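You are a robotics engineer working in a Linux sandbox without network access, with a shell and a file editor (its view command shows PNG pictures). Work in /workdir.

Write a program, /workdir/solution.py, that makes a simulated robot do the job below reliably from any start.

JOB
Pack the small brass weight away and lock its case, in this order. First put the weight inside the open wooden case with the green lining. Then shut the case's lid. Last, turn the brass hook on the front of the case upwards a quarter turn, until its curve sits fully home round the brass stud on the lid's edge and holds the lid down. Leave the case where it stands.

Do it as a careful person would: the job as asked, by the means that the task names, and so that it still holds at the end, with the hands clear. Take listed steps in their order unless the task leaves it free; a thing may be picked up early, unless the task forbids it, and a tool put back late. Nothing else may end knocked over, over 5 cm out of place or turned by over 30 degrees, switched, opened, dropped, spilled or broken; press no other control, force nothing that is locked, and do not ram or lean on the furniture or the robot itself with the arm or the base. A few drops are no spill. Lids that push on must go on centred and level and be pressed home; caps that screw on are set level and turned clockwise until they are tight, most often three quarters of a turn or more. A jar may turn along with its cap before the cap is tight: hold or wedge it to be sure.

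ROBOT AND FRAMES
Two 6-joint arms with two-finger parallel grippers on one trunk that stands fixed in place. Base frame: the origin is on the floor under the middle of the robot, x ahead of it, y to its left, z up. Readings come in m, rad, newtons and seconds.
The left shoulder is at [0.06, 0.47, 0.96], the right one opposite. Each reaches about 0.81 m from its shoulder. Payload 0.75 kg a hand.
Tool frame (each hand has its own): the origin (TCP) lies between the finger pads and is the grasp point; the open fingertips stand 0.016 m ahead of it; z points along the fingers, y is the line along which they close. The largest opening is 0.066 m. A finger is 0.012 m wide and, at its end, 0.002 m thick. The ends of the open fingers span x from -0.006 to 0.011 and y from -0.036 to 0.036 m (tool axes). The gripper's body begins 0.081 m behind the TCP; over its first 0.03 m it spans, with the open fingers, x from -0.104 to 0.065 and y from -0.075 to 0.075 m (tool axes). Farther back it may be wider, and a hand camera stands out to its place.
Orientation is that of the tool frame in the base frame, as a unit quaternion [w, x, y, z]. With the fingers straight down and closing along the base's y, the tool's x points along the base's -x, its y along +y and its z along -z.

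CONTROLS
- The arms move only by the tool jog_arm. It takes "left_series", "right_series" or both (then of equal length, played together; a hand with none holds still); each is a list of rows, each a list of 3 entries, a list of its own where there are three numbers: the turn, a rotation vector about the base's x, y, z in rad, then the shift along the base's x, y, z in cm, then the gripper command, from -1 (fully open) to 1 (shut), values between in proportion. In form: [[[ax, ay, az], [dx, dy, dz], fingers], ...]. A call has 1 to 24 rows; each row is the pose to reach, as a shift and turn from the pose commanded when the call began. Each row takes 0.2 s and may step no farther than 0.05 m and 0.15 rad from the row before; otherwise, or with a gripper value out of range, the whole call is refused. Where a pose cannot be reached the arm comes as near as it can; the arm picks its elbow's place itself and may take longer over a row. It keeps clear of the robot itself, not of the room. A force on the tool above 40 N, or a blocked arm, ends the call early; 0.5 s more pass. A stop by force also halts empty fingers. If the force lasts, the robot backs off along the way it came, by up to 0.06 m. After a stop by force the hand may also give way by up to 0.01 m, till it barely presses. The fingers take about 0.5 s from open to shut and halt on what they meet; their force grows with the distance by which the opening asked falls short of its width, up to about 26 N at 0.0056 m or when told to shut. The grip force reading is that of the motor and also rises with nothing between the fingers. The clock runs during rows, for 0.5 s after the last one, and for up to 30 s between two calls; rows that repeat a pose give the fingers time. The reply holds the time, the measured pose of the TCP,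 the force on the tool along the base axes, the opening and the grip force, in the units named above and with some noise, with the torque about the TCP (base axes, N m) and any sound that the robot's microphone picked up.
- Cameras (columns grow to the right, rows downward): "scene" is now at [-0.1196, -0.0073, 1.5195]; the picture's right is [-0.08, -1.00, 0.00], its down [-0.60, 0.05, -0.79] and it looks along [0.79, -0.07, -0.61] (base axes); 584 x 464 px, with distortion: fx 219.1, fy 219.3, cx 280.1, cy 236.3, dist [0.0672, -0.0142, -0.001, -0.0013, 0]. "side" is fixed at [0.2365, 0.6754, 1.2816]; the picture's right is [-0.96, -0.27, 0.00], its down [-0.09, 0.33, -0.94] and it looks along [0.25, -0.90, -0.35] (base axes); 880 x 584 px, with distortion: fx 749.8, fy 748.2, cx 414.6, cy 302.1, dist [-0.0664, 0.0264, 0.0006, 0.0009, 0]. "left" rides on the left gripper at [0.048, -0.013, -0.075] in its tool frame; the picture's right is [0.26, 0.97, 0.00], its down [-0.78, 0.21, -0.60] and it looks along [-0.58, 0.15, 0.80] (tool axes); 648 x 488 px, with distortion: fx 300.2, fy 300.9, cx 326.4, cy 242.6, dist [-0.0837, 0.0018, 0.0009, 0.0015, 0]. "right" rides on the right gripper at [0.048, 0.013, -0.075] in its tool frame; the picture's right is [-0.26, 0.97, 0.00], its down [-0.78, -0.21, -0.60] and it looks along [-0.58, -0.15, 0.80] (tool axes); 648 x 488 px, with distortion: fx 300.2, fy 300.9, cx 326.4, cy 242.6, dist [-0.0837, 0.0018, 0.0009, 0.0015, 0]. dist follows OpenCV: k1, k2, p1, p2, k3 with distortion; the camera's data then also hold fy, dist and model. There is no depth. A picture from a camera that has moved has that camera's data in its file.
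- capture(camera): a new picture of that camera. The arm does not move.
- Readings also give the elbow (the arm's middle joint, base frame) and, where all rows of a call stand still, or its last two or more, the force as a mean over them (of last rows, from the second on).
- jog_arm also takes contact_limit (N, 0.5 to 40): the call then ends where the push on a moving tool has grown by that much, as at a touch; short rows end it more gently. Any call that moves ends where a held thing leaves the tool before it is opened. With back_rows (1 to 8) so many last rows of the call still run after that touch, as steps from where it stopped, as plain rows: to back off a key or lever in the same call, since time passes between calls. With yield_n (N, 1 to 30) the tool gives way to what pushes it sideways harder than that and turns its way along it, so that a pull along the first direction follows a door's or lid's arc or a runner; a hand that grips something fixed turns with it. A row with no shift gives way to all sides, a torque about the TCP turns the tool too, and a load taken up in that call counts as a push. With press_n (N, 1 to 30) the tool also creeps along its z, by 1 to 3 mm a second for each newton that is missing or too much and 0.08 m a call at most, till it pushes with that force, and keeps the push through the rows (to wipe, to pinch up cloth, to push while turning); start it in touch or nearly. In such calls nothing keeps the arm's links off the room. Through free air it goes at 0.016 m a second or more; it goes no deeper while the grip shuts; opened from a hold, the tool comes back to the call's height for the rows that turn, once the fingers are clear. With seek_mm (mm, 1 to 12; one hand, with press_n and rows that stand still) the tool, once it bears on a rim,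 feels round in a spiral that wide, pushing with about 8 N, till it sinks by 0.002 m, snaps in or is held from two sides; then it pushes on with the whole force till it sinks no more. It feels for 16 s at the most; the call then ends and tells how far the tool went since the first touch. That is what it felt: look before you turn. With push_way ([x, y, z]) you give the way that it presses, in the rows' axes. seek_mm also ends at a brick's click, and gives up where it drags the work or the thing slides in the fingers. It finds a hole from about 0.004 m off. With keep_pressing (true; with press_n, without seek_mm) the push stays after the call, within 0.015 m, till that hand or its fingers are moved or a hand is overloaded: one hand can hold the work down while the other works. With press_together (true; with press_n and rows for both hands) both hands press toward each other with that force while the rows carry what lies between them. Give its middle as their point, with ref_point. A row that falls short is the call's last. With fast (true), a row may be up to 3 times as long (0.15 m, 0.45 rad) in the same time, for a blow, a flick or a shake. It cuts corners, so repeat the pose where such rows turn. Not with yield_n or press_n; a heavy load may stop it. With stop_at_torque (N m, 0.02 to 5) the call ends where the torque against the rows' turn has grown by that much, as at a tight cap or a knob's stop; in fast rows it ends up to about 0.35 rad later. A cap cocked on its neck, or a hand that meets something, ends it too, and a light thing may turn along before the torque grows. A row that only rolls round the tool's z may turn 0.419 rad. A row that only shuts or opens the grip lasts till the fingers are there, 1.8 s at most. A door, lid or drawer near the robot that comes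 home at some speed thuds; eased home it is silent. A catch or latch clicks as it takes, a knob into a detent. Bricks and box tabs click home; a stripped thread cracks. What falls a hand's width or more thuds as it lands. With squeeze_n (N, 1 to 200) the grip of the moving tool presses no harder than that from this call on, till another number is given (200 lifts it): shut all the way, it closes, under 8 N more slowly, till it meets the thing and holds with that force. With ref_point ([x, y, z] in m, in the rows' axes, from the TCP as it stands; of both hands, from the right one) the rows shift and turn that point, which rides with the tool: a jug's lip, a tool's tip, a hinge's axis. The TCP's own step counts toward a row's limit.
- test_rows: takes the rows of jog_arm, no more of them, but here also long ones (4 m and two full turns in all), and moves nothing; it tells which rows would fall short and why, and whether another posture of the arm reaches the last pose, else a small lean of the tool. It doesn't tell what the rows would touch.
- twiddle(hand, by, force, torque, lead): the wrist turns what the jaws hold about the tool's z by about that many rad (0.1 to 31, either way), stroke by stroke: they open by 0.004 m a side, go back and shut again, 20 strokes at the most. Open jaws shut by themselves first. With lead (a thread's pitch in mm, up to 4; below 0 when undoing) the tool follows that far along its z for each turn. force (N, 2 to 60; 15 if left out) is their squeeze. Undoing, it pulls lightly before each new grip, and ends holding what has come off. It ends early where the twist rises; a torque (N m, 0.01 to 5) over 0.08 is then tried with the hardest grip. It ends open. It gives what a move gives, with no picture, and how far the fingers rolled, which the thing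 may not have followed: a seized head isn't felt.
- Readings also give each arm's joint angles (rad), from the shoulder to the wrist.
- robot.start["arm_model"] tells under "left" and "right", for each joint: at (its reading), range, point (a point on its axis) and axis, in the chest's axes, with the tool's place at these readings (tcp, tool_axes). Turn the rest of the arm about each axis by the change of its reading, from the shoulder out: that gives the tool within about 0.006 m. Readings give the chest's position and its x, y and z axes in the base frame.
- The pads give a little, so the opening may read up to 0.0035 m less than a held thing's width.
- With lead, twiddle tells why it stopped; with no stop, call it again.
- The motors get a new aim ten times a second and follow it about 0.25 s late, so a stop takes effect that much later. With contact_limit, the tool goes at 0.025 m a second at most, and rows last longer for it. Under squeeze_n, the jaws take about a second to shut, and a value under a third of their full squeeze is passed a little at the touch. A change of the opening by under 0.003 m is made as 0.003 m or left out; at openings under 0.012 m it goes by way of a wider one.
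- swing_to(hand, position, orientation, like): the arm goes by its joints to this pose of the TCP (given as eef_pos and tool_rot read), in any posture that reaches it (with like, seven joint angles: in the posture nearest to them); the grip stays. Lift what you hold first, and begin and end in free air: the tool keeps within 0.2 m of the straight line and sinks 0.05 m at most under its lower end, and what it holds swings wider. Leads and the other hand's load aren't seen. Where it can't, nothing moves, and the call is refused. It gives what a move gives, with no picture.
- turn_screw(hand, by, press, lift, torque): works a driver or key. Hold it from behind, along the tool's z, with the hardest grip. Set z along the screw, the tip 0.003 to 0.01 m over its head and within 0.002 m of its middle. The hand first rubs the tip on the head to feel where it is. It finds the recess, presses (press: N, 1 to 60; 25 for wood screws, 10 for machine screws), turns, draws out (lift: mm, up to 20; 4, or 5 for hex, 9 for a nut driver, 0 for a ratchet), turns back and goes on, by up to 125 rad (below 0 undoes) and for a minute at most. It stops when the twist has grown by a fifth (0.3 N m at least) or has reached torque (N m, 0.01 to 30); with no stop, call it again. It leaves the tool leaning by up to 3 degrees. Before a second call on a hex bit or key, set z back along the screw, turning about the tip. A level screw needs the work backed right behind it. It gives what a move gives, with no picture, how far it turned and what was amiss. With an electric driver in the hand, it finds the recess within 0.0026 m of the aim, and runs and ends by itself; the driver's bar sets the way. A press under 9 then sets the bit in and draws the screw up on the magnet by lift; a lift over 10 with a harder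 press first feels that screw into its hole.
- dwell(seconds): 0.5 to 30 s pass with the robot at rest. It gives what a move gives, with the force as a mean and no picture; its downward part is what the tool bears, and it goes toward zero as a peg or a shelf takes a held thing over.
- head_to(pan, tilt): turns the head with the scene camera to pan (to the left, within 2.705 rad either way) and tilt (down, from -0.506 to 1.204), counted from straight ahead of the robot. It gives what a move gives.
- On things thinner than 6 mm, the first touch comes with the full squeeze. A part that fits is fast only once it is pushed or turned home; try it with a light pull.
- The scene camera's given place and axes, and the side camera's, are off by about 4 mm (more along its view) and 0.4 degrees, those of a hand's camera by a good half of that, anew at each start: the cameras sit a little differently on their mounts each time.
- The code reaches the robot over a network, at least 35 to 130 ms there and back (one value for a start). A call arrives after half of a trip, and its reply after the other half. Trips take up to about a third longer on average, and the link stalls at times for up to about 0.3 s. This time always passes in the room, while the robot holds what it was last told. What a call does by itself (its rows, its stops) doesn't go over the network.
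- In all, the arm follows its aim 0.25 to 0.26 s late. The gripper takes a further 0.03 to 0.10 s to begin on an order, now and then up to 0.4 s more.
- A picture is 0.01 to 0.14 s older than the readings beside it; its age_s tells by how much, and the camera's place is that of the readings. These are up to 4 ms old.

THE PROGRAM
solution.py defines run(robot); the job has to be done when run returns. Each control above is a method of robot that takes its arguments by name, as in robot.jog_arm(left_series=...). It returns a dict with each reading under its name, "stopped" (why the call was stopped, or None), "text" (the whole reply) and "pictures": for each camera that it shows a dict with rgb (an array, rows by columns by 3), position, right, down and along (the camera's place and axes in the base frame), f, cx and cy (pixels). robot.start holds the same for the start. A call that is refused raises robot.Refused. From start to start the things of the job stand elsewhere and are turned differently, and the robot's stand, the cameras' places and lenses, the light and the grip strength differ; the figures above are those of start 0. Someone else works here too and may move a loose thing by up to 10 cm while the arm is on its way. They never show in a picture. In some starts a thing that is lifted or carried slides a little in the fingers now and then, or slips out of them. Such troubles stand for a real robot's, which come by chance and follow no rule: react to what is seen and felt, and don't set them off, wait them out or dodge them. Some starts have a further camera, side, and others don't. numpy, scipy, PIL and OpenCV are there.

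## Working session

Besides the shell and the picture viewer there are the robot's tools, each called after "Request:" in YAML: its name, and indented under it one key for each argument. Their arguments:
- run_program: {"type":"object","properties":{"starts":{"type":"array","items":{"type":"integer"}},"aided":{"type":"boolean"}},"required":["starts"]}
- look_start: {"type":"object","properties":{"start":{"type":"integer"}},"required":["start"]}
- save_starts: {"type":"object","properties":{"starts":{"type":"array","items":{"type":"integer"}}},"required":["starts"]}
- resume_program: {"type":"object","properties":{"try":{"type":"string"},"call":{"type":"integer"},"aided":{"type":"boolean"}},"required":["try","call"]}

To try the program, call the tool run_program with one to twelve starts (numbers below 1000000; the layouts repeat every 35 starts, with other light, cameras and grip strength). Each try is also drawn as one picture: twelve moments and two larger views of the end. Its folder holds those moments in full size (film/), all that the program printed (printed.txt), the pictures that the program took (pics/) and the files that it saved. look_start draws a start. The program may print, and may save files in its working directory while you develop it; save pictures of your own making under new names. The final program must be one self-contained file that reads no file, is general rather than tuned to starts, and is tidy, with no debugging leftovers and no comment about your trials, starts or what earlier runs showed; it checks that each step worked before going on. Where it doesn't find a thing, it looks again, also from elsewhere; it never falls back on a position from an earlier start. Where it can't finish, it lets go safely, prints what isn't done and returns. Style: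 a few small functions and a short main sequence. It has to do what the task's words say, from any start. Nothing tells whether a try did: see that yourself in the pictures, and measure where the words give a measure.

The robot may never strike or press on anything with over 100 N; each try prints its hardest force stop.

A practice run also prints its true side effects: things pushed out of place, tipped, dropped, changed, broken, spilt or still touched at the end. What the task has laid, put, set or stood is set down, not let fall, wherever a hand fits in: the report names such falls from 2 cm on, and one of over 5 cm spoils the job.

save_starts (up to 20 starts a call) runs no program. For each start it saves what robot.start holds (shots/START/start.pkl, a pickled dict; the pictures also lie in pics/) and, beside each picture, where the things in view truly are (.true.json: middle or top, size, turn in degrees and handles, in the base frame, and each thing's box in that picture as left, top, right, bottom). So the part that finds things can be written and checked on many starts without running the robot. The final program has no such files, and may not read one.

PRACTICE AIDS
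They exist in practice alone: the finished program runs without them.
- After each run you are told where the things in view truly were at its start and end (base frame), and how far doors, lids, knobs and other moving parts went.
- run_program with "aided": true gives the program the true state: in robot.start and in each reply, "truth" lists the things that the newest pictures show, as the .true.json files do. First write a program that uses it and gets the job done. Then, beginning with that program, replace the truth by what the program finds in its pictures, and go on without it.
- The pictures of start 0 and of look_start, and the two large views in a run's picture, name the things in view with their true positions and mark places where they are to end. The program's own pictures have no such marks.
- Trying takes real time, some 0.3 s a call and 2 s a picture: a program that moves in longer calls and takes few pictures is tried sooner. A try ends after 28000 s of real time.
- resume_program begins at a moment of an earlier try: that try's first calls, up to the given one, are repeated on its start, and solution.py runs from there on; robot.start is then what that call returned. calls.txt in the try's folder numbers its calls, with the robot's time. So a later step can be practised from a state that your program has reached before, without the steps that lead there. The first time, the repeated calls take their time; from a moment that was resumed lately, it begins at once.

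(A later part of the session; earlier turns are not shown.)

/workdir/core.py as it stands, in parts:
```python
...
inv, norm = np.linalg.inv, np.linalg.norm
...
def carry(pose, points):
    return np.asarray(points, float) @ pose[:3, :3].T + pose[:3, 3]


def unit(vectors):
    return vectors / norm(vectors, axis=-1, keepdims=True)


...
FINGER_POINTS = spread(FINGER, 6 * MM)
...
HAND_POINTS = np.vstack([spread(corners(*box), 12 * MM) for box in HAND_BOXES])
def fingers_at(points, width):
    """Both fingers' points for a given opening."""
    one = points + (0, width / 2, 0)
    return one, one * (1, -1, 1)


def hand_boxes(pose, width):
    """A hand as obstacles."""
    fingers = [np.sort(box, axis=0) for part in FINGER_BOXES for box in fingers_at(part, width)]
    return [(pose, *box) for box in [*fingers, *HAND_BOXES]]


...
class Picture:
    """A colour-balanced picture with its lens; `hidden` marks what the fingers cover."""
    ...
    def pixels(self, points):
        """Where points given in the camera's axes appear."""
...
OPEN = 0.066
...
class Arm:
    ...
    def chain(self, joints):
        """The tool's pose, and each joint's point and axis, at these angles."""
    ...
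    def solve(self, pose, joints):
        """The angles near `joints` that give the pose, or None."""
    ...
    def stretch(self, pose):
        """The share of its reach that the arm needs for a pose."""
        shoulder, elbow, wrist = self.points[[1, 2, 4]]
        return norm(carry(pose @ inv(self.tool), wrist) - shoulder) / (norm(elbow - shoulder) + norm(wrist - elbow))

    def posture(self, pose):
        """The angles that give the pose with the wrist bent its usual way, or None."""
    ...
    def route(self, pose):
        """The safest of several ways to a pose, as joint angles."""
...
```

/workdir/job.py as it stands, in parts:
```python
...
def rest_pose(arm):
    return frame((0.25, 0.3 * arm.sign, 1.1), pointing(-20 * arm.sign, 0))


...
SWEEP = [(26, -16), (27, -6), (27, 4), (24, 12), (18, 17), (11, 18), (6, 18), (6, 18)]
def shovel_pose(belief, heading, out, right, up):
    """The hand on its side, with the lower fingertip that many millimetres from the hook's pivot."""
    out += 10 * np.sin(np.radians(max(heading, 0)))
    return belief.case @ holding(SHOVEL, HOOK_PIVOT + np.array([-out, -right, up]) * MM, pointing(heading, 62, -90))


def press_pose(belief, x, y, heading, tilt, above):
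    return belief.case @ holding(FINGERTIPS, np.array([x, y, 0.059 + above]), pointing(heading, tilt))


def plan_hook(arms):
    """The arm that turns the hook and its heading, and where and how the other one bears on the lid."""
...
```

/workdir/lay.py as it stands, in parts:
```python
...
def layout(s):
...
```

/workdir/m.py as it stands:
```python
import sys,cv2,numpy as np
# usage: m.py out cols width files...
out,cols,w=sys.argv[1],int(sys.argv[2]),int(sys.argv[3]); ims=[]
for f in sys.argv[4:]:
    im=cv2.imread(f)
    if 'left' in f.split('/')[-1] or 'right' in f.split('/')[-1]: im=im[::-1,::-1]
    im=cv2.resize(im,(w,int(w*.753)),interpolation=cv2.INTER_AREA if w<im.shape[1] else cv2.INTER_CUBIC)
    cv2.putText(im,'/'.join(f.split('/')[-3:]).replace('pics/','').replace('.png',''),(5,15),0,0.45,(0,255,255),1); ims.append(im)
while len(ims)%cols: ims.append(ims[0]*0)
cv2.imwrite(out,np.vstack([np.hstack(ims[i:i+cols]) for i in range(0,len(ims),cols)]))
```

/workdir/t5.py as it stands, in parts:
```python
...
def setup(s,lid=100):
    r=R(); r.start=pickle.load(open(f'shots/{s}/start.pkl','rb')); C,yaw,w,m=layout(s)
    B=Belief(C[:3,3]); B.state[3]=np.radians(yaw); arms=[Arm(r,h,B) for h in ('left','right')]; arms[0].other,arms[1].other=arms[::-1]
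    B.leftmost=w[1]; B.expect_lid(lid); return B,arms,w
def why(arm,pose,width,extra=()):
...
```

```bash
cd /workdir; ls runs/027_start237/pics | grep png | tr '\n' ' '; echo; ls runs/027_start237/film | tr '\n' ' '; python3 - <<'E'
import cv2,glob,numpy as np
fs=sorted(glob.glob('/workdir/runs/027_start237/film/*.png'))
ims=[]
for f in fs:
    im=cv2.imread(f); h,w=im.shape[:2]
    im=im[int(h*.05):int(h*.62),int(w*.2):int(w*.75)]
    im=cv2.resize(im,(380,310),interpolation=cv2.INTER_CUBIC); cv2.putText(im,f.split('/')[-1],(5,15),0,0.5,(0,255,255),1); ims.append(im)
cv2.imwrite('/workdir/v/a.png',np.vstack([np.hstack(ims[i:i+4]) for i in range(0,12,4)]))
E
```

```text
000_left.png 000_right.png 000_scene.png 000_side.png 008_scene.png 011_right.png 014_right.png 016_right.png 021_left.png 024_left.png 028_left.png 036_right.png 041_right.png 047_right.png 058_right.png 072_right.png 076_right.png 080_right.png 097_right.png 100_right.png 103_right.png 119_right.png 125_right.png 143_right.png 150_right.png 
00_0s.png 01_16s.png 02_28s.png 03_51s.png 04_93s.png 05_134s.png 06_152s.png 07_193s.png 08_216s.png 09_256s.png 10_286s.png 11_326s.png 
```

View /workdir/v/a.png

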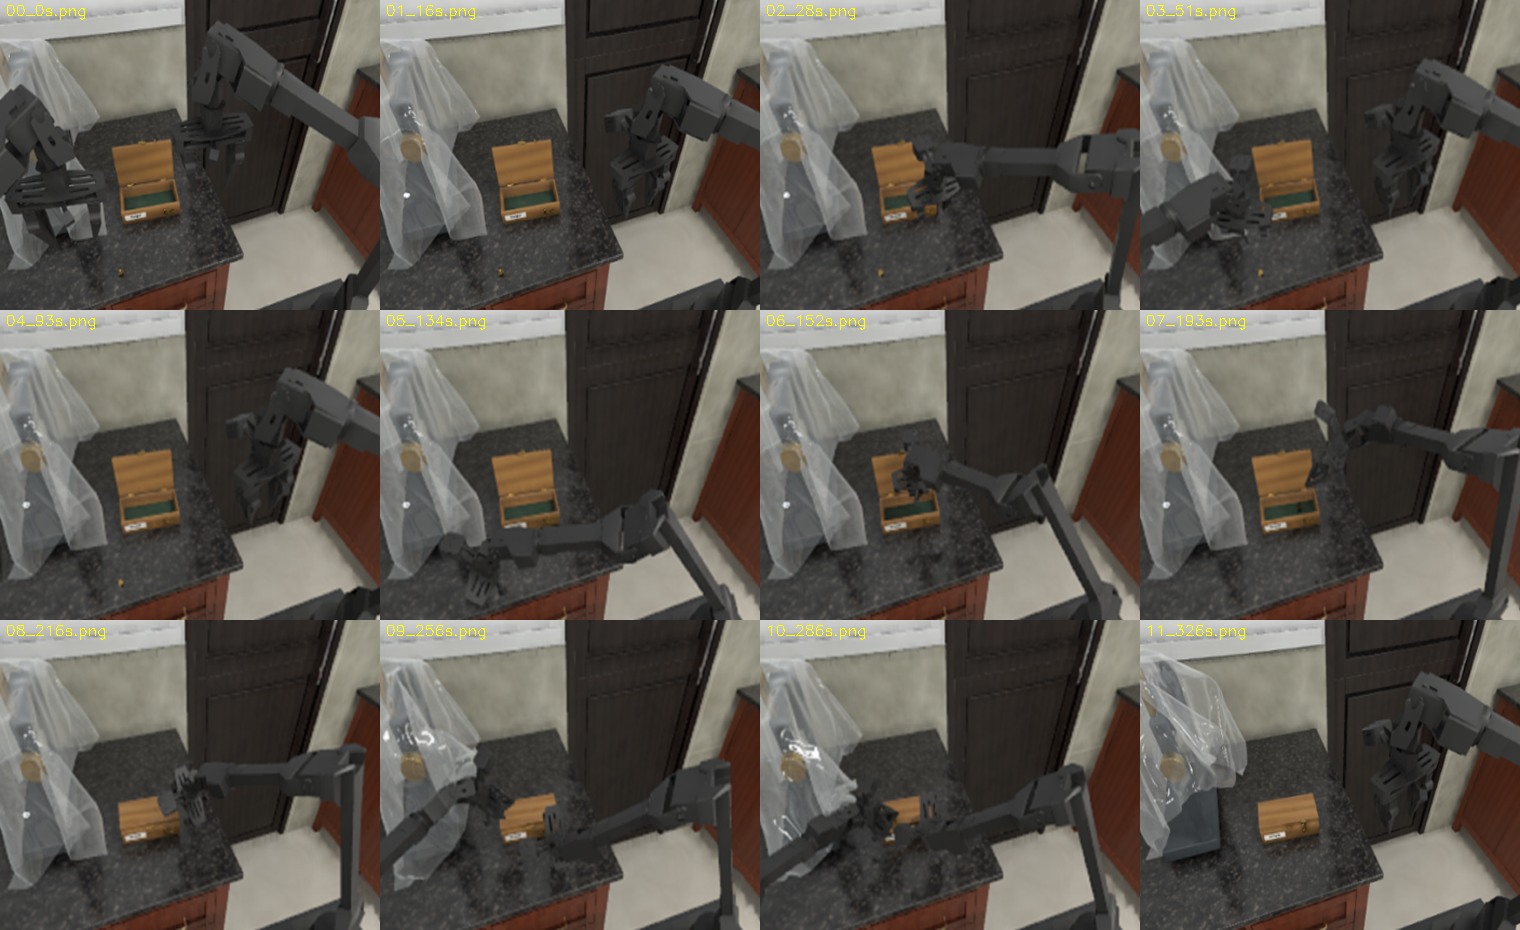

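```bash
cd /workdir; cat t7.py; echo ------; cat lay.py | head -30; echo -----; cat exp.py | head -70; ls shots | tr '\n' ' '; cat runs/027_start237/pics/008_scene.json | head -c 700
```

```text
from t5 import *
import hk
def one(s):
    B,arms,w=setup(s); w=w+[0,0,.007]; o=io.StringIO()
    with contextlib.redirect_stdout(o):
        try: a,*p=plan_transfer(arms,frame(w))
        except Trouble as e: return f'{s} {e}'
        ps=carry_poses(B,w,*p); g=grasp_pose(w,p[1],p[0]); print(a.side,np.round(np.array(p)*(1,1,1,1e3,1e3)))
        print('  pick',why(a,g,JAWS),'| up',why(a,ps[0],JAWS))
        print('  carry',max((why(a,q,JAWS) for q in through(ps[:4],.02)),key=lambda t:float((t.split(':')+['0'])[1].split()[0])),'| place',why(a,ps[4],JAWS))
        for x in arms: x.joints=x.posture(rest_pose(x))
        a.joints=a.posture(B.case@frame((-.1,.05*a.sign,.09),pointing(-15*a.sign,40))); a.width=JAWS; t=time.time()
        r=a.route(drawn_back(g,.07)); ob=[(p,np.subtract(l,.008),np.add(h,.008)) for p,l,h in B.obstacles()]; print('  route',len(r),round(max(a.risk(q,JAWS,ob) for q in r),2),round(max(a.risk(q,JAWS,B.obstacles()) for q in r),2),round(time.time()-t,1))
    return f'{s} '+o.getvalue().replace('\n',' ',1).rstrip()
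if __name__=='__main__':
    for l in Pool().map(one,[int(a) for a in sys.argv[1:]],1): print(l)
------
from core import *
import json,glob,pickle
def layout(s):
    T={}
    for f in glob.glob(f'/workdir/shots/{s}/pics/*.true.json'):
        for t in json.load(open(f))['things']: T[t['name']]=t
    c=T['weight case']; 
    ax=T['weight case lid']['axis']; yaw=np.degrees(np.arctan2(-ax[0],ax[1]))
    C=frame(np.array(c['centre'])-[0,0,.022],turn('z',yaw))
    w=np.array(T['20 gram weight']['centre'])-[0,0,.010] if '20 gram weight' in T else None
    m=np.array(T['travelling microscope screw drum']['pivot']) if 'travelling microscope screw drum' in T else None
    return C,yaw,w,m
if __name__=='__main__':
    np.set_printoptions(precision=0,suppress=True,linewidth=170)
    SH={'l':np.array([.06,.47,.96]),'r':np.array([.06,-.47,.96])}
    for s in range(35):
        C,yaw,w,m=layout(s)
        L=C@lid_pose(100)
        f=lambda p,h:int(1000*norm(p-SH[h]))
        tab=carry(L,[-.114,0,.005]); hk=carry(C,[-.058,-.07,.026])
        print(s,C[:2,3]*1e3,round(yaw),'tab',f(tab,'l'),f(tab,'r'),'corner',f(carry(L,[-.1,.1,.014]),'l'),f(carry(L,[-.1,-.1,.014]),'r'),'hook',f(hk,'l'),f(hk,'r'),'w',None if w is None else carry(inv(C),w)[:2]*1e3,f(w,'l'),f(w,'r'),'m',None if m is None else carry(inv(C),m)[:2]*1e3)
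-----
"dev helpers"
import core
from core import *
import pickle,traceback
np.set_printoptions(precision=1,suppress=True,linewidth=170)
def truth(robot,cam='side',say=True):
    r=robot.capture(camera=cam); T={t['name']:t for t in r.get('truth',[])}
    g=lambda n,k:T.get(n,{}).get(k)
    if say: print('   TRUE lid',g('weight case lid','now'),'hook',g('weight case hook','now'),'case',g('weight case','centre'),g('weight case','yaw'),g('weight case','tilt'),'w',g('20 gram weight','centre'),g('20 gram weight','tilt'))
    return T
def where(A,target=None):
    P=inv(A.belief.case)@A.pose
    print(A.side,'at',P[:3,3]*1e3,'' if target is None else way(target,A.pose)[:3]*1e3,'F',A.force,'w',round(A.width*1e3,1))
class Logged:
    "records calls"
    def __init__(s,robot): s._r=robot; s.start=robot.start; s.Refused=robot.Refused; s.log=[]; s.notes=[]
    def __getattr__(s,name):
        def call(**k):
            r=getattr(s._r,name)(**k); s.log.append((name,k,r)); return r
        return call
def logged(f):
    def run(robot):
        import contextlib
        r=Logged(robot)
        try:
            with open('dbg.txt','w') as o, contextlib.redirect_stdout(o): f(r)
        finally:
            pickle.dump((r.start,r.log,r.notes),open('log.pkl','wb'))
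            for l in open('dbg.txt'):
                if ':' in l or l.startswith('Done'): print(l.strip()[:150])
    return run
_send=Arm.send
def send(self,aims,*a,**k):
    q0=self.joints.copy()
    try: return _send(self,aims,*a,**k)
    finally:
        if hasattr(self.robot,'notes'): self.robot.notes.append(('send',len(self.robot.log),self.side,q0,np.array(aims),self.joints.copy(),self.belief.state.copy(),self.pose))
Arm.send=send
_look=Arm.look
def look(self,*a,**k):
    before=(self.belief.state.copy(),self.belief.spread.copy(),a,k)
    p=_look(self,*a,**k)
    self.belief.debug['before']=before; self.belief.debug['joints']=p.joints; self.belief.debug['mount']=self.mount
    if hasattr(self.robot,'notes'):
        self.robot.notes.append(('look',len(self.robot.log),self.side,p.matched,p.camera,self.belief.state.copy(),self.belief.debug,p.hidden,self.mount_error.copy(),self.pose))
        if not p.matched: print('  nomatch call',len(self.robot.log),round(self.belief.debug['share'],2),round(self.belief.debug['jump']))
    return p
Arm.look=look
0 1 10 11 12 13 14 15 16 17 18 19 2 20 21 22 23 24 25 26 27 28 29 3 30 31 32 33 34 4 5 6 7 8 9 {"position": [-0.133, -0.0244, 1.5014], "right": [-0.3133, -0.9497, 0.0], "down": [-0.7258, 0.2394, -0.6449], "along": [0.6124, -0.202, -0.7643], "f": 278.5, "cx": 280.1, "cy": 236.3, "fy": 278.8, "dist": [0.0672, -0.0142, -0.001, -0.0013, 0], "model": "radial", "age_s": 0.039}
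```

```bash
cd /workdir && cat t5.py | head -40; OMP_NUM_THREADS=1 python3 - <<'E'
from lay import *
import json,glob
for s in range(35):
    C,yaw,w,m=layout(s)
    cov=None
    for f in glob.glob(f'shots/{s}/pics/*.true.json'):
        for t in json.load(open(f))['things']:
            if 'cover' in t['name']: cov=t
    print(s,'case',np.round(C[:2,3],2),round(yaw),'m',None if m is None else np.round(m[:2],3),'m-corner',None if m is None else round(m[1]-max(carry(C,(.055,.1,0))[1],carry(C,(-.055,.1,0))[1]),3),'w',None if w is None else np.round(w[:2],2), '' if cov is None else cov['name'])
E
```

```text
from t3 import *
def setup(s,lid=100):
    r=R(); r.start=pickle.load(open(f'shots/{s}/start.pkl','rb')); C,yaw,w,m=layout(s)
    B=Belief(C[:3,3]); B.state[3]=np.radians(yaw); arms=[Arm(r,h,B) for h in ('left','right')]; arms[0].other,arms[1].other=arms[::-1]
    B.leftmost=w[1]; B.expect_lid(lid); return B,arms,w
def why(arm,pose,width,extra=()):
    joints=arm.posture(pose)
    if joints is None: return 'unreach'
    obstacles=[*arm.belief.obstacles(),*extra]
    pose, points, _ = arm.chain(joints)
    parts = [(carry(pose, np.vstack(fingers_at(FINGER_POINTS, width))), 0, 0.003),
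                 (carry(pose, HAND_POINTS), 0, 0.006), (np.linspace(points[2], points[4], 12), 0.035, 0.008)]
    g=[(np.exp(-(gap(carry(inv(place), part), low, high) - girth) / scale),f'o{i}{"FHA"[j]}') for i,(place, low, high) in enumerate(obstacles) for j,(part, girth, scale) in enumerate(parts)]
    margins = np.r_[joints - arm.limits[:, 0], arm.limits[:, 1] - joints, joints[4] - 0.15, joints[2] - 0.7]
    g+=[(np.exp(-1.5-(gap(part,lo,hi)-girth)/sc),f'n{i}{"FHA"[j]}') for i,((lo,hi),sc) in enumerate(zip(arm.belief.neighbourhood(),(.025,.012))) for j,(part,girth,_) in enumerate(parts)]
    g+=[(np.exp(-m/.1),n) for m,n in zip(margins,[f'lo{i}' for i in range(6)]+[f'hi{i}' for i in range(6)]+['wrist','elbow'])]
    return f'q {np.round(np.degrees(joints)).astype(int)} '+' '.join(f'{n}:{v:.1f}' for v,n in sorted(g)[::-1][:4] if v>.1)
if __name__=='__main__':
    for s in (31,13):
        B,arms,w=setup(s,0); print(s,np.degrees(arms[0].limits).round().T)
        for a in arms:
            for h in (-20,0,10,20,30):
                print(a.side,h,why(a,shovel_pose(B,h,4,26,-16),OPEN),'|',why(a,shovel_pose(B,h,4,6,18),OPEN))
        for spot in ((-.02,-.06),(0,-.06)):
            for h in (40,60,80):
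                for t in (45,58,66): print(spot,h,t,why(arms[1],press_pose(B,spot,h,t,.008),.05,hand_boxes(shovel_pose(B,0,4,26,0),OPEN)))
        break
0 case [0.55 0.05] 0 m [0.56  0.368] m-corner 0.218 w [0.47 0.15] 
1 case [0.55 0.1 ] 0 m [0.56  0.418] m-corner 0.218 w [0.59 0.24] 
2 case [ 0.51 -0.  ] 12 m [0.56  0.368] m-corner 0.263 w [0.43 0.16] 
3 case [ 0.6  -0.08] 4 m [0.56  0.368] m-corner 0.339 w [0.49 0.19] microscope cover
4 case [0.57 0.04] -9 m [0.56  0.318] m-corner 0.167 w [0.4  0.11] 
5 case [ 0.49 -0.03] 7 m [0.56  0.318] m-corner 0.245 w [0.4  0.07] 
6 case [ 0.56 -0.  ] 6 m [0.56  0.368] m-corner 0.264 w [0.46 0.19] 
7 case [0.57 0.09] -11 m [0.56  0.418] m-corner 0.216 w [0.44 0.23] travelling microscope cover
8 case [ 0.5  -0.11] 6 m [0.56  0.318] m-corner 0.326 w [0.44 0.11] 
9 case [ 0.49 -0.1 ] -12 m [0.56  0.318] m-corner 0.306 w [0.44 0.06] 
10 case [ 0.62 -0.12] -5 m [0.56  0.168] m-corner 0.181 w [ 0.44 -0.01] 
11 case [ 0.48 -0.03] 0 m [0.56  0.318] m-corner 0.244 w [0.39 0.08] 
12 case [ 0.48 -0.03] 9 m [0.56  0.368] m-corner 0.295 w [0.47 0.12] 
13 case [0.55 0.15] -7 m [0.56  0.418] m-corner 0.166 w [0.43 0.25] 
14 case [0.55 0.05] 0 m [0.56  0.368] m-corner 0.218 w [0.49 0.18] 
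15 case [0.6  0.02] 14 m [0.56  0.368] m-corner 0.233 w [0.45 0.06] 
16 case [ 0.49 -0.01] -7 m [0.61  0.368] m-corner 0.271 w [0.46 0.14] 
17 case [0.55 0.05] 0 m [0.56  0.368] m-corner 0.218 w [0.43 0.13] 
18 case [ 0.49 -0.07] -5 m [0.56  0.368] m-corner 0.334 w [0.45 0.15] 
19 case [0.45 0.09] -14 m [0.56  0.368] m-corner 0.166 w [0.59 0.2 ] 
20 case [ 0.56 -0.03] -6 m [0.56  0.268] m-corner 0.196 w [0.46 0.04] 
21 case [0.56 0.03] 10 m [0.56  0.318] m-corner 0.18 w [0.46 0.1 ] 
22 case [0.58 0.08] -3 m [0.56  0.418] m-corner 0.233 w [0.44 0.17] 
23 case [0.47 0.05] 12 m [0.56  0.418] m-corner 0.258 w [0.6 0.2] 
24 case [0.55 0.1 ] 0 m [0.56  0.418] m-corner 0.218 w [0.47 0.2 ] 
25 case [ 0.53 -0.04] -10 m [0.56  0.368] m-corner 0.3 w [0.41 0.13] 
26 case [ 0.52 -0.02] 1 m [0.56  0.318] m-corner 0.238 w [0.43 0.04] 
27 case [ 0.6 -0.1] -6 m [0.56  0.168] m-corner 0.163 w [0.39 0.04] 
28 case [ 0.47 -0.05] -9 m [0.56  0.368] m-corner 0.308 w [0.43 0.1 ] 
29 case [0.55 0.05] 0 m [0.56  0.368] m-corner 0.218 w [0.46 0.08] 
30 case [ 0.44 -0.05] 13 m [0.56  0.368] m-corner 0.305 w [0.4  0.17] 
31 case [0.6  0.13] -10 m [0.56  0.418] m-corner 0.179 w [0.42 0.24] travelling microscope cover
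32 case [0.52 0.1 ] -9 m [0.56  0.368] m-corner 0.162 w [0.42 0.13] 
33 case [ 0.58 -0.04] -2 m [0.56  0.268] m-corner 0.202 w [0.46 0.07] 
34 case [ 0.58 -0.07] -12 m [0.56  0.268] m-corner 0.233 w [ 0.46 -0.01] 
```

```bash
cd /workdir && cat > cv_.py <<'E'
"metric grid on a scene picture: counter plane"
from core import *
import json,sys
def load(f):
    d=json.load(open(f[:-4]+'.json')); d['rgb']=cv2.imread(f)[:,:,::-1]; return d,Picture(d)
def top(f,z=0.855):
    d,p=load(f); xs,ys=np.meshgrid(np.arange(0.85,0.3,-0.0015),np.arange(0.6,-0.2,-0.0015),indexing='ij')
    px=p.pixels(carry(inv(p.pose),np.stack([xs,ys,xs*0+z],-1))).astype(np.float32)
    im=cv2.remap(np.ascontiguousarray(d['rgb'][:,:,::-1]),px[...,0],px[...,1],cv2.INTER_CUBIC)
    for x in np.arange(.4,.85,.1): r=int((.85-x)/.0015); cv2.line(im,(0,r),(600,r),(0,255,0),1); cv2.putText(im,f'{x:.1f}',(0,r-2),0,.4,(0,255,255))
    for y in np.arange(-.1,.6,.1): c=int((.6-y)/.0015); cv2.line(im,(c,0),(c,400),(0,255,0),1); cv2.putText(im,f'{y:.1f}',(c+2,12),0,.4,(0,255,255))
    cv2.putText(im,f.split('/')[1],(200,360),0,.5,(0,255,255))
    return im
if __name__=='__main__':
    import glob
    ims=[top(sorted(glob.glob(glob.glob(f'runs/*_start{s}')[0]+'/pics/*scene.png'))[1]) for s in sys.argv[1:]]
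    cv2.imwrite('v/a.png',np.vstack([np.hstack(ims[i:i+3]) for i in range(0,len(ims),3)]))
E
python3 cv_.py 237 220 243 229 233 226
```

```text
(no output)
```

View /workdir/v/a.png

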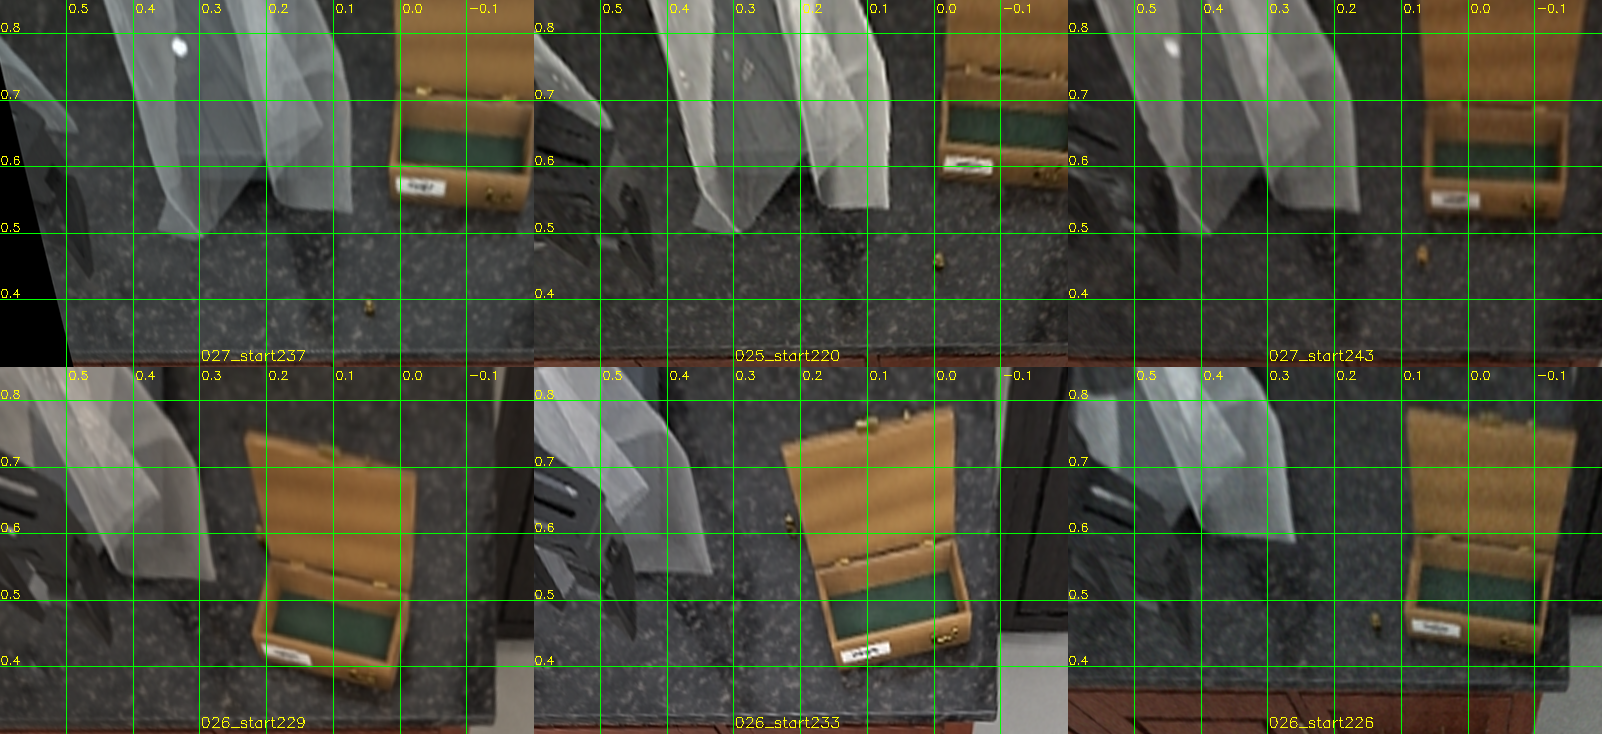

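```bash
cd /workdir && cat t3.py | head -20; P=runs/027_start237/pics; python3 m.py v/a.png 3 520 $P/000_side.png $P/021_left.png $P/024_left.png $P/119_right.png $P/125_right.png $P/150_right.png; cat > t12.py <<'E'
"hook plans against the true cover"
from t5 import *
from scipy.spatial import ConvexHull
COVER=np.array([(-.05,-.112,.85),(-.05,-.112,.88),(-.055,.19,.85),(-.02,-.1,.98),(-.03,-.03,1.15),(-.03,.04,1.15),(.08,-.1,.85),(.08,-.09,.98),(.08,.19,.85),(.08,-.04,1.3),(.08,.04,1.3)])
EQ=ConvexHull(COVER).equations
def cover_gap(arm,joints,width,m):
    pose,points,_=arm.chain(joints)
    parts=[(carry(pose,np.vstack(fingers_at(FINGER_POINTS,width))),0),(carry(pose,HAND_POINTS),0),(np.linspace(points[2],points[4],12),.03)]
    return [round(1e3*(((p-(m[0],m[1],0))@EQ[:,:3].T+EQ[:,3]).max(1).min()-g)) for p,g in parts]
def one(s):
    B,arms,w=setup(s,0); m=layout(s)[3]; o=io.StringIO()
    with contextlib.redirect_stdout(o):
        a,h,press=plan_hook(arms); b=a.other
        for x in arms: x.joints=x.posture(rest_pose(x))
        L=arms[0]
        if b is L:
            a.joints=a.posture(shovel_pose(B,h,45,20,5)); b.width=0
            r=b.route(press_pose(B,*press,.05)); q=b.posture(press_pose(B,*press,0)); 
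            b.joints=r[-1]; r2=b.route(rest_pose(b))
            boxes=[box for p in SWEEP[::6] for box in hand_boxes(shovel_pose(B,h,4,*p),OPEN)]
            print(a.side[0],round(h),np.round(np.array(press)*(1e3,1e3,1,1)),'gap',cover_gap(b,q,0,m),'route',min(min(cover_gap(b,q,0,m)) for q in r),min(min(cover_gap(b,q,0,m)) for q in r2),why(b,press_pose(B,*press,.008),0,boxes).split(']')[1],round(b.stretch(press_pose(B,*press,.008)),2))
        else: print(a.side[0],round(h),np.round(np.array(press)*(1e3,1e3,1,1)),'gap',cover_gap(a,a.posture(shovel_pose(B,h,4,20,0)),OPEN,m))
    return f'{s} '+o.getvalue().replace('\n',' ',1).rstrip()
if __name__=='__main__':
    for l in Pool().map(one,[int(a) for a in sys.argv[1:]] or range(35),1): print(l)
E
OMP_NUM_THREADS=1 python3 t12.py
```

```text
from job import *
from lay import layout
import pickle,time,sys
from multiprocessing import Pool
np.set_printoptions(precision=2,suppress=True,linewidth=170)
import job,io,contextlib
class R: pass
def one(s):
    r=R(); r.start=pickle.load(open(f'shots/{s}/start.pkl','rb')); C,yaw,w,m=layout(s)
    B=Belief(C[:3,3]); B.state[3]=np.radians(yaw); arms=[Arm(r,h,B) for h in ('left','right')]; arms[0].other,arms[1].other=arms[::-1]
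    B.leftmost=w[1]; out=io.StringIO(); t=time.time(); I=lambda v:np.round(v).astype(int)
    with contextlib.redirect_stdout(out):
        try:
          if 'w' in WHAT:
            a,*p=plan_transfer(arms,frame(w+[0,0,.007])); ps=carry_poses(B,w+[0,0,.007],*p); print(a.side[0],I(np.array(p)*(1,1,1,1e3,1e3)),'el',round(min(a.posture(q)[2] for q in ps),2),'|')
          if 'l' in WHAT:
            a,st,en=plan_lid(arms); f=lambda z:(round(np.degrees(np.arctan2(z[1],z[0]))),round(np.degrees(np.arccos(-z[2])))); print(a.side[0],f(st[:,2]),round(st[2,1],1),f(en[:,2]),'el',round(a.posture(straddle(a,st,en,100))[2],2),'|')
          if 'h' in WHAT:
            B.expect_lid(0); a,h,p=plan_hook(arms); print(a.side[0],round(h),I(np.array(p)*(1e3,1e3,1,1)),'el',round(a.posture(shovel_pose(B,h,0,10,18))[2],2),round(a.other.posture(press_pose(B,*p,0))[2],2))
        except Trouble as e: print(e)
0 cost 2.36 r 5 [-18. -12. -80.  43.] gap [156, 81, 89] route 97 97   0.9
1 cost 2.44 r 6 [-16. -21. -83.  42.] gap [168, 86, 93] route 100 100   0.89
2 cost 2.3 r 5 [-17. -23. -86.  45.] gap [216, 156, 162] route 151 157   0.9
3 cost 2.65 r 5 [-39.  30. -76.  63.] gap [225, 112, 111] route 121 121  o4F:0.1 0.92
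4 cost 2.58 r 6 [ -2.  -4. -62.  44.] gap [105, 34, 43] route 50 50   0.92
5 cost 2.32 r 5 [-17. -19. -81.  45.] gap [189, 151, 154] route 142 142   0.9
6 cost 2.4 r 5 [ -5.  -5. -69.  47.] gap [195, 127, 132] route 134 134   0.92
7 cost 2.54 l 4 [ -5. -81.  92.  65.] gap [226, 182, 277]
8 cost 2.51 r 5 [-38.  25. -85.  54.] gap [218, 158, 158] route 136 136   0.9
9 cost 2.55 r 5 [ -5.  17. -61.  51.] gap [209, 148, 148] route 141 141   0.92
10 cost 4.22 r 5 [-27.  54. -45.  62.] gap [48, 2, 9] route -9 -9  n0H:0.6 n0A:0.3 elbow:0.3 wrist:0.2 0.95
11 cost 2.32 r 5 [-16. -25. -83.  45.] gap [187, 138, 143] route 129 129   0.9
12 cost 2.3 r 5 [-15. -18. -84.  45.] gap [237, 191, 190] route 168 168   0.9
13 cost 2.51 l 5 [  2. -81.  85.  70.] gap [194, 164, 274]
14 cost 2.34 r 5 [-15. -20. -79.  45.] gap [162, 81, 89] route 96 96   0.91
15 cost 2.5 r 4 [-18.   4. -74.  45.] gap [170, 103, 110] route 111 111   0.92
16 cost 2.31 r 5 [-14. -18. -78.  45.] gap [221, 173, 180] route 185 185   0.9
17 cost 2.36 r 5 [-13. -19. -78.  44.] gap [162, 84, 92] route 100 100   0.91
18 cost 2.41 r 5 [-14.   2. -73.  48.] gap [248, 181, 180] route 167 167   0.91
19 cost 2.35 l 5 [  0. -83.  93.  40.] gap [241, 212, 315]
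20 cost 2.65 r 5 [  5.  15. -49.  47.] gap [111, 71, 77] route 58 58  n0H:0.1 0.93
21 cost 2.38 r 5 [-18. -16. -79.  45.] gap [130, 64, 72] route 80 80   0.91
22 cost 2.74 r 8 [-25. -10. -76.  41.] gap [175, 95, 93] route 103 103   0.92
23 cost 2.25 r 5 [-16. -25. -95.  37.] gap [221, 181, 191] route 178 178   0.85
24 cost 2.46 r 6 [-24. -19. -87.  38.] gap [168, 96, 101] route 108 108   0.9
25 cost 2.47 r 5 [  1.   6. -59.  50.] gap [219, 143, 147] route 149 149   0.91
26 cost 2.41 r 5 [-11.  -8. -73.  45.] gap [167, 112, 119] route 115 115   0.91
27 cost 3.29 r 5 [-27.  39. -55.  60.] gap [41, -7, 1] route -9 -9  n0H:0.3 n0A:0.3 elbow:0.2 o23H:0.2 0.94
28 cost 2.34 r 5 [-16. -15. -78.  47.] gap [244, 181, 180] route 170 170   0.9
29 cost 2.36 r 5 [-13. -19. -78.  44.] gap [162, 84, 92] route 100 100   0.91
30 cost 2.28 r 5 [-17. -21. -91.  43.] gap [260, 224, 214] route 159 159   0.89
31 cost 2.78 l 4 [  3. -81.  79.  69.] gap [189, 135, 250]
32 cost 2.41 l 5 [ -3. -82.  91.  63.] gap [200, 176, 275]
33 cost 2.75 r 5 [  0.  23. -49.  50.] gap [105, 63, 67] route 48 48  n0H:0.1 0.93
34 cost 3.31 r 5 [  2.  32. -33.  56.] gap [134, 88, 93] route 73 73  n0H:0.3 elbow:0.2 n0A:0.1 0.94
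```

View /workdir/v/a.png

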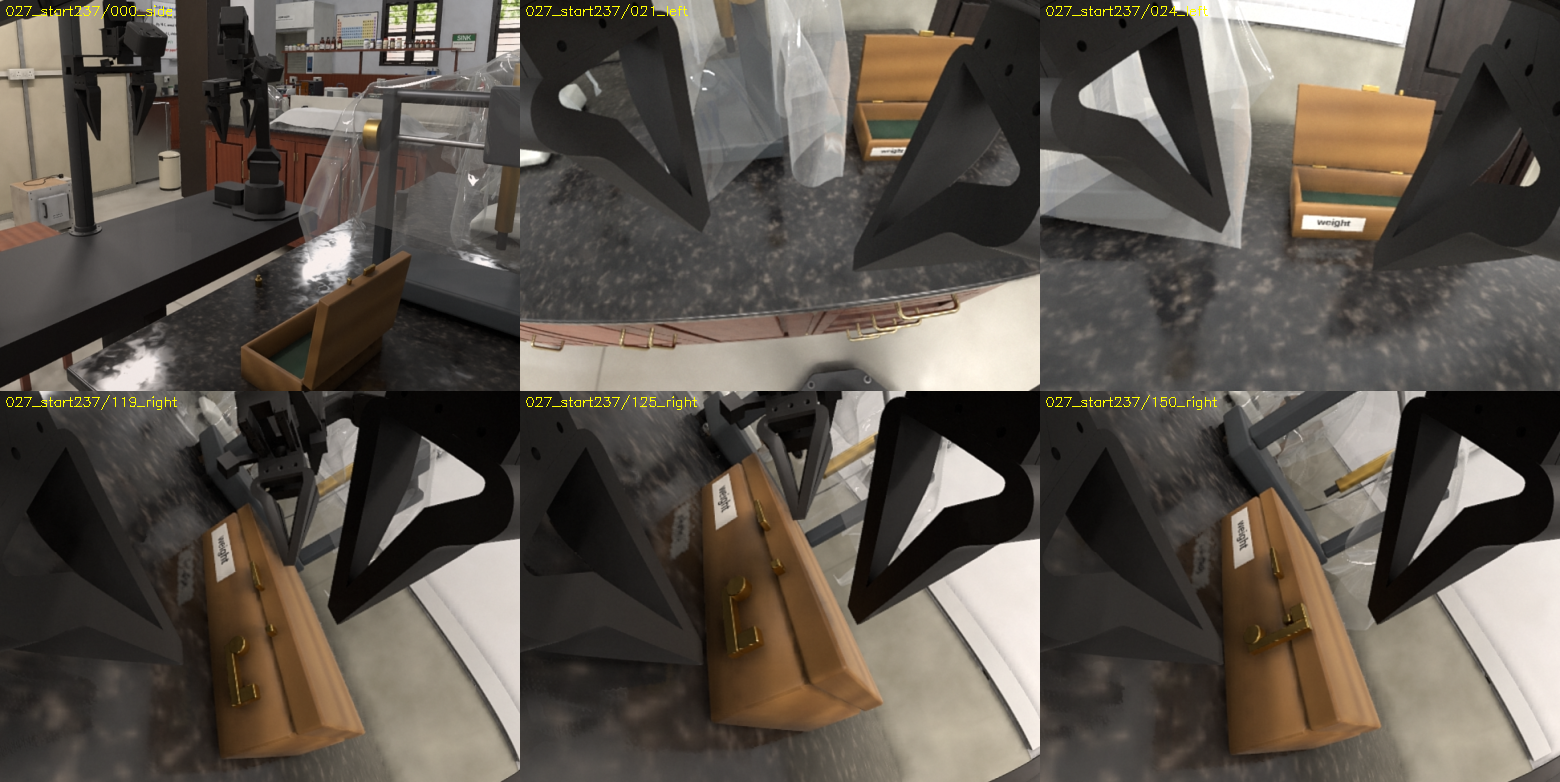

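```bash
cd /workdir && cat > cv2_.py <<'E'
from cv_ import *
from lay import layout
import glob,os
from scipy.spatial import ConvexHull
COVER=np.array([(-.05,-.112,.85),(-.05,-.112,.88),(-.055,.19,.85),(-.02,-.1,.98),(-.03,-.03,1.15),(-.03,.04,1.15),(.08,-.1,.85),(.08,-.09,.98),(.08,.19,.85),(.08,-.04,1.3),(.08,.04,1.3)])
c=[]
for f in glob.glob('shots/*/pics/000_side.png'):
    s=int(f.split('/')[1]); d,p=load(f); m=layout(s)[3]
    q=carry(inv(p.pose),[m[0]-.03,m[1]-.05,.97]); px=p.pixels(q)
    if q[2]>0 and 120<px[0]<760 and 120<px[1]<460: c.append((np.degrees(np.arctan2(*(p.pose[:2,3]-m[:2])[::-1]))%360,s,f))
c.sort(); print([(round(a),s) for a,s,_ in c]); ims=[]
for a,s,f in [c[int(i)] for i in np.linspace(0,len(c)-1,6)]:
    d,p=load(f); m=layout(s)[3]; im=np.ascontiguousarray(d['rgb'][:,:,::-1]); P=p.pixels(carry(inv(p.pose),COVER+(m[0],m[1],0))).astype(int)
    for i,j in [(0,1),(1,3),(3,4),(4,5),(5,2),(0,2),(0,6),(3,7),(4,9)]: cv2.line(im,tuple(P[i]),tuple(P[j]),(0,255,0),1)
    x,y=np.clip(P[:6].mean(0).astype(int),(200,200),(680,384)); im=cv2.resize(im[y-200:y+200,x-200:x+200],(480,480)); cv2.putText(im,f'{s} {a:.0f}',(5,15),0,.5,(0,255,255)); ims.append(im)
cv2.imwrite('v/a.png',np.vstack([np.hstack(ims[i:i+3]) for i in (0,3)]))
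E
python3 cv2_.py
```

```text
[(112, 7), (121, 10), (129, 23), (138, 1), (139, 22), (140, 14), (142, 31), (222, 27), (245, 12), (248, 9), (248, 28), (251, 32), (252, 17), (252, 11), (254, 16), (254, 20), (255, 30), (256, 34), (267, 3), (270, 21), (302, 6)]
```

View /workdir/v/a.png

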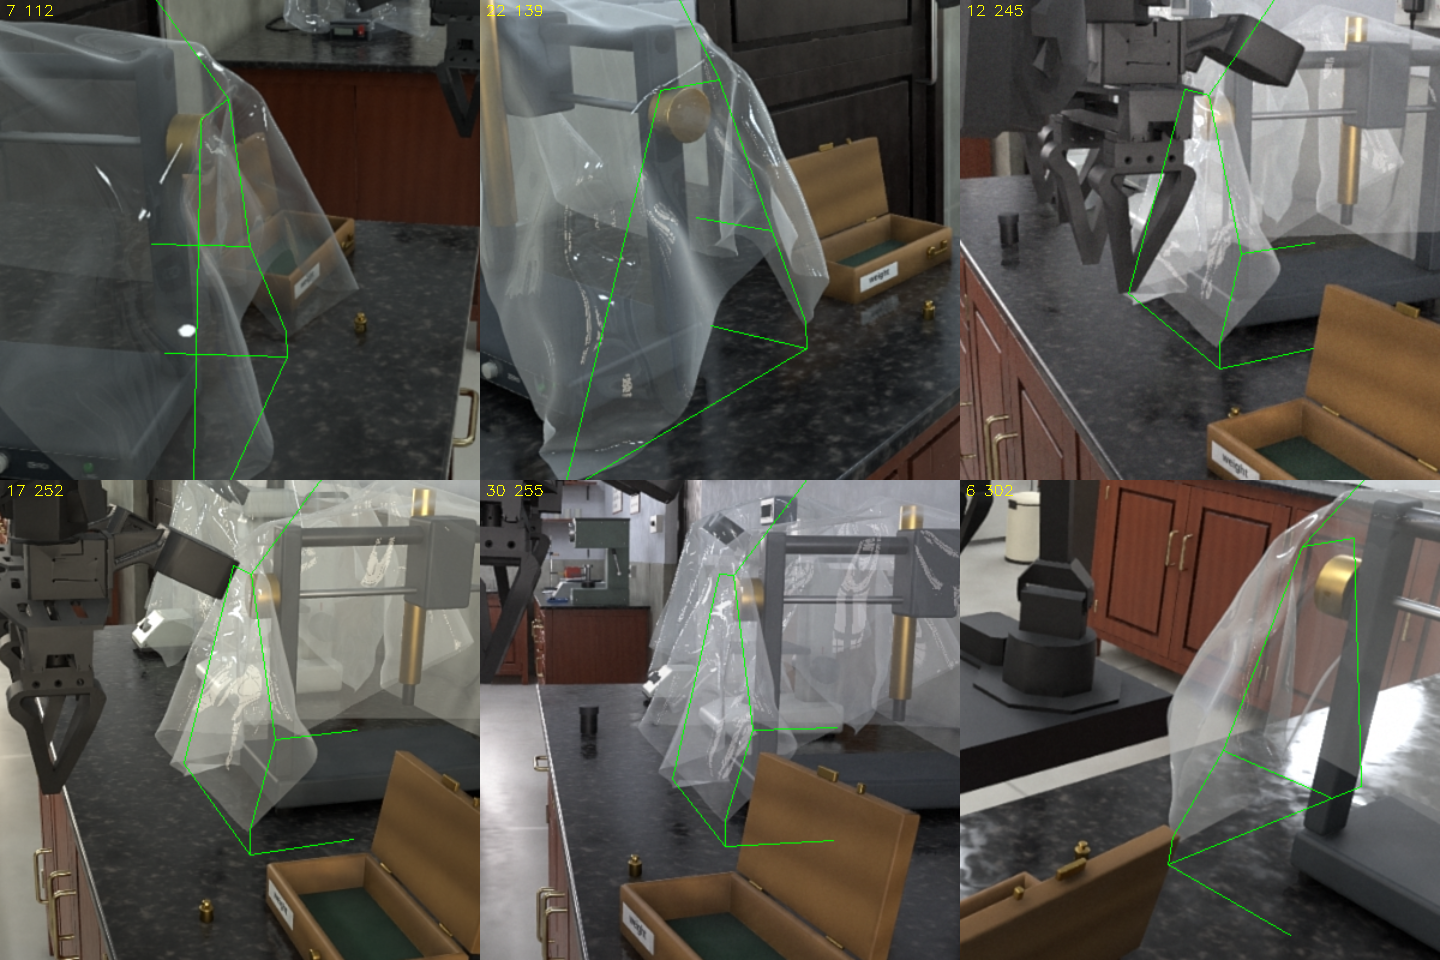

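```bash
cd /workdir && cat > cv3_.py <<'E'
from cv_ import *
from lay import layout
COVER=np.array([(-.05,-.112,.85),(-.05,-.112,.88),(-.055,.19,.85),(-.02,-.1,.98),(-.03,-.03,1.15),(-.03,.04,1.15)])
def ray(s,u,v):
    d,p=load(f'shots/{s}/pics/000_side.png'); m=layout(s)[3]; P=p.pixels(carry(inv(p.pose),COVER+(m[0],m[1],0))).astype(int)
    x,y=np.clip(P.mean(0).astype(int),(200,200),(680,384))
    return p.pose[:3,3]-(m[0],m[1],0),unit(p.pose[:3,:3]@p.ray((x-200+u/1.2,y-200+v/1.2)))
def tri(*obs):
    R=[ray(*o) for o in obs]; A=sum(np.eye(3)-np.outer(d,d) for _,d in R); b=sum((np.eye(3)-np.outer(d,d))@o for o,d in R); X=np.linalg.solve(A,b)
    print(np.round(X,3),[round(1e3*norm(np.cross(X-o,d))) for o,d in R])
tri((7,358,288),(22,348,278),(17,155,255),(30,160,245),(6,210,215))
tri((17,316,268),(30,315,255),(12,319,268))
for o in [(7,268,108),(22,280,110),(17,205,165),(6,260,110)]:
    c,d=ray(*o); print(o,[np.round(c+d*(y-c[1])/d[1],3) for y in (-.06,-.02)])
E
python3 cv3_.py
```

```text
[-0.141 -0.039  0.974] [3, 3, 1, 3, 1]
[ 0.017 -0.127  0.974] [2, 6, 8]
(7, 268, 108) [array([-0.056, -0.06 ,  1.135]), array([-0.068, -0.02 ,  1.145])]
(22, 280, 110) [array([-0.051, -0.06 ,  1.118]), array([-0.089, -0.02 ,  1.129])]
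(17, 205, 165) [array([-0.09, -0.06,  1.08]), array([-0.08 , -0.02 ,  1.071])]
(6, 260, 110) [array([-0.083, -0.06 ,  1.103]), array([-0.116, -0.02 ,  1.088])]
```

```bash
cd /workdir
cat > cov.py <<'E'
from core import *
from scipy.spatial import ConvexHull
TRUE_COVER=np.array([(-.141,-.039,.974),(-.05,-.112,.877),(.017,-.127,.974),(-.085,-.08,1.0),(-.06,-.06,1.12),(-.085,-.02,1.11),(-.03,0,1.19),(-.055,.19,.85),(-.1,.1,.88),(-.03,.05,1.15),(.1,-.09,.85),(.1,-.09,1.0),(.1,.19,.85),(.1,-.04,1.25),(.1,.06,1.25)])
EQ=ConvexHull(TRUE_COVER).equations
def cover_gap(arm,joints,width,m):
    pose,points,_=arm.chain(joints)
    parts=[(carry(pose,np.vstack(fingers_at(FINGER_POINTS,width))),0),(carry(pose,HAND_POINTS),0),(np.linspace(points[2],points[4],12),.028)]
    return [round(1e3*(((p-(m[0],m[1],0))@EQ[:,:3].T+EQ[:,3]).max(1).min()-g)) for p,g in parts]
E
cat > t13.py <<'E'
"least gap between the left arm and the cover in logged runs, by phase"
from t5 import *
from cov import *
def one(r):
    s=int(r.split('start')[1])%35; B,arms,w=setup(s); m=layout(s)[3]; L=arms[0]
    _,log,notes=pickle.load(open(r+'/log.pkl','rb')); out={}; phase='view'
    for n in notes:
        if n[0]!='send': continue
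        _,call,side,q0,aims,q1,state,pose=n; g=log[call-1][1].get(side+'_series',[[0,0,-1]])[-1][2]
        if phase=='view' and g>-.9: phase='weight'
        if state[4]<.5: phase='hook'
        if side!='left': continue
        for q in list(aims)+[q1]:
            v=cover_gap(L,q+state[11:17],(1-g)/2*OPEN,m)
            if min(v)<out.get(phase,(999,))[0]: out[phase]=(min(v),'FHA'[np.argmin(v)],call)
    return s,min(v[0] for v in out.values()),f"{r[5:]} L{s} "+' '.join(f'{k} {v[0]}{v[1]}@{v[2]}' for k,v in out.items())
if __name__=='__main__':
    for s,g,l in sorted(Pool().map(one,sys.argv[1:],1)):
        if g<15: print(l)
E
OMP_NUM_THREADS=1 python3 t13.py runs/018_* runs/019_* runs/024_*
```

```text
018_start14 L14 view 108H@18 weight 8H@27 hook 61A@82
024_start124 L19 view 89H@19 weight -59H@39 hook 96F@119
024_start128 L23 view 55H@1 weight -26H@39 hook 149H@78
```

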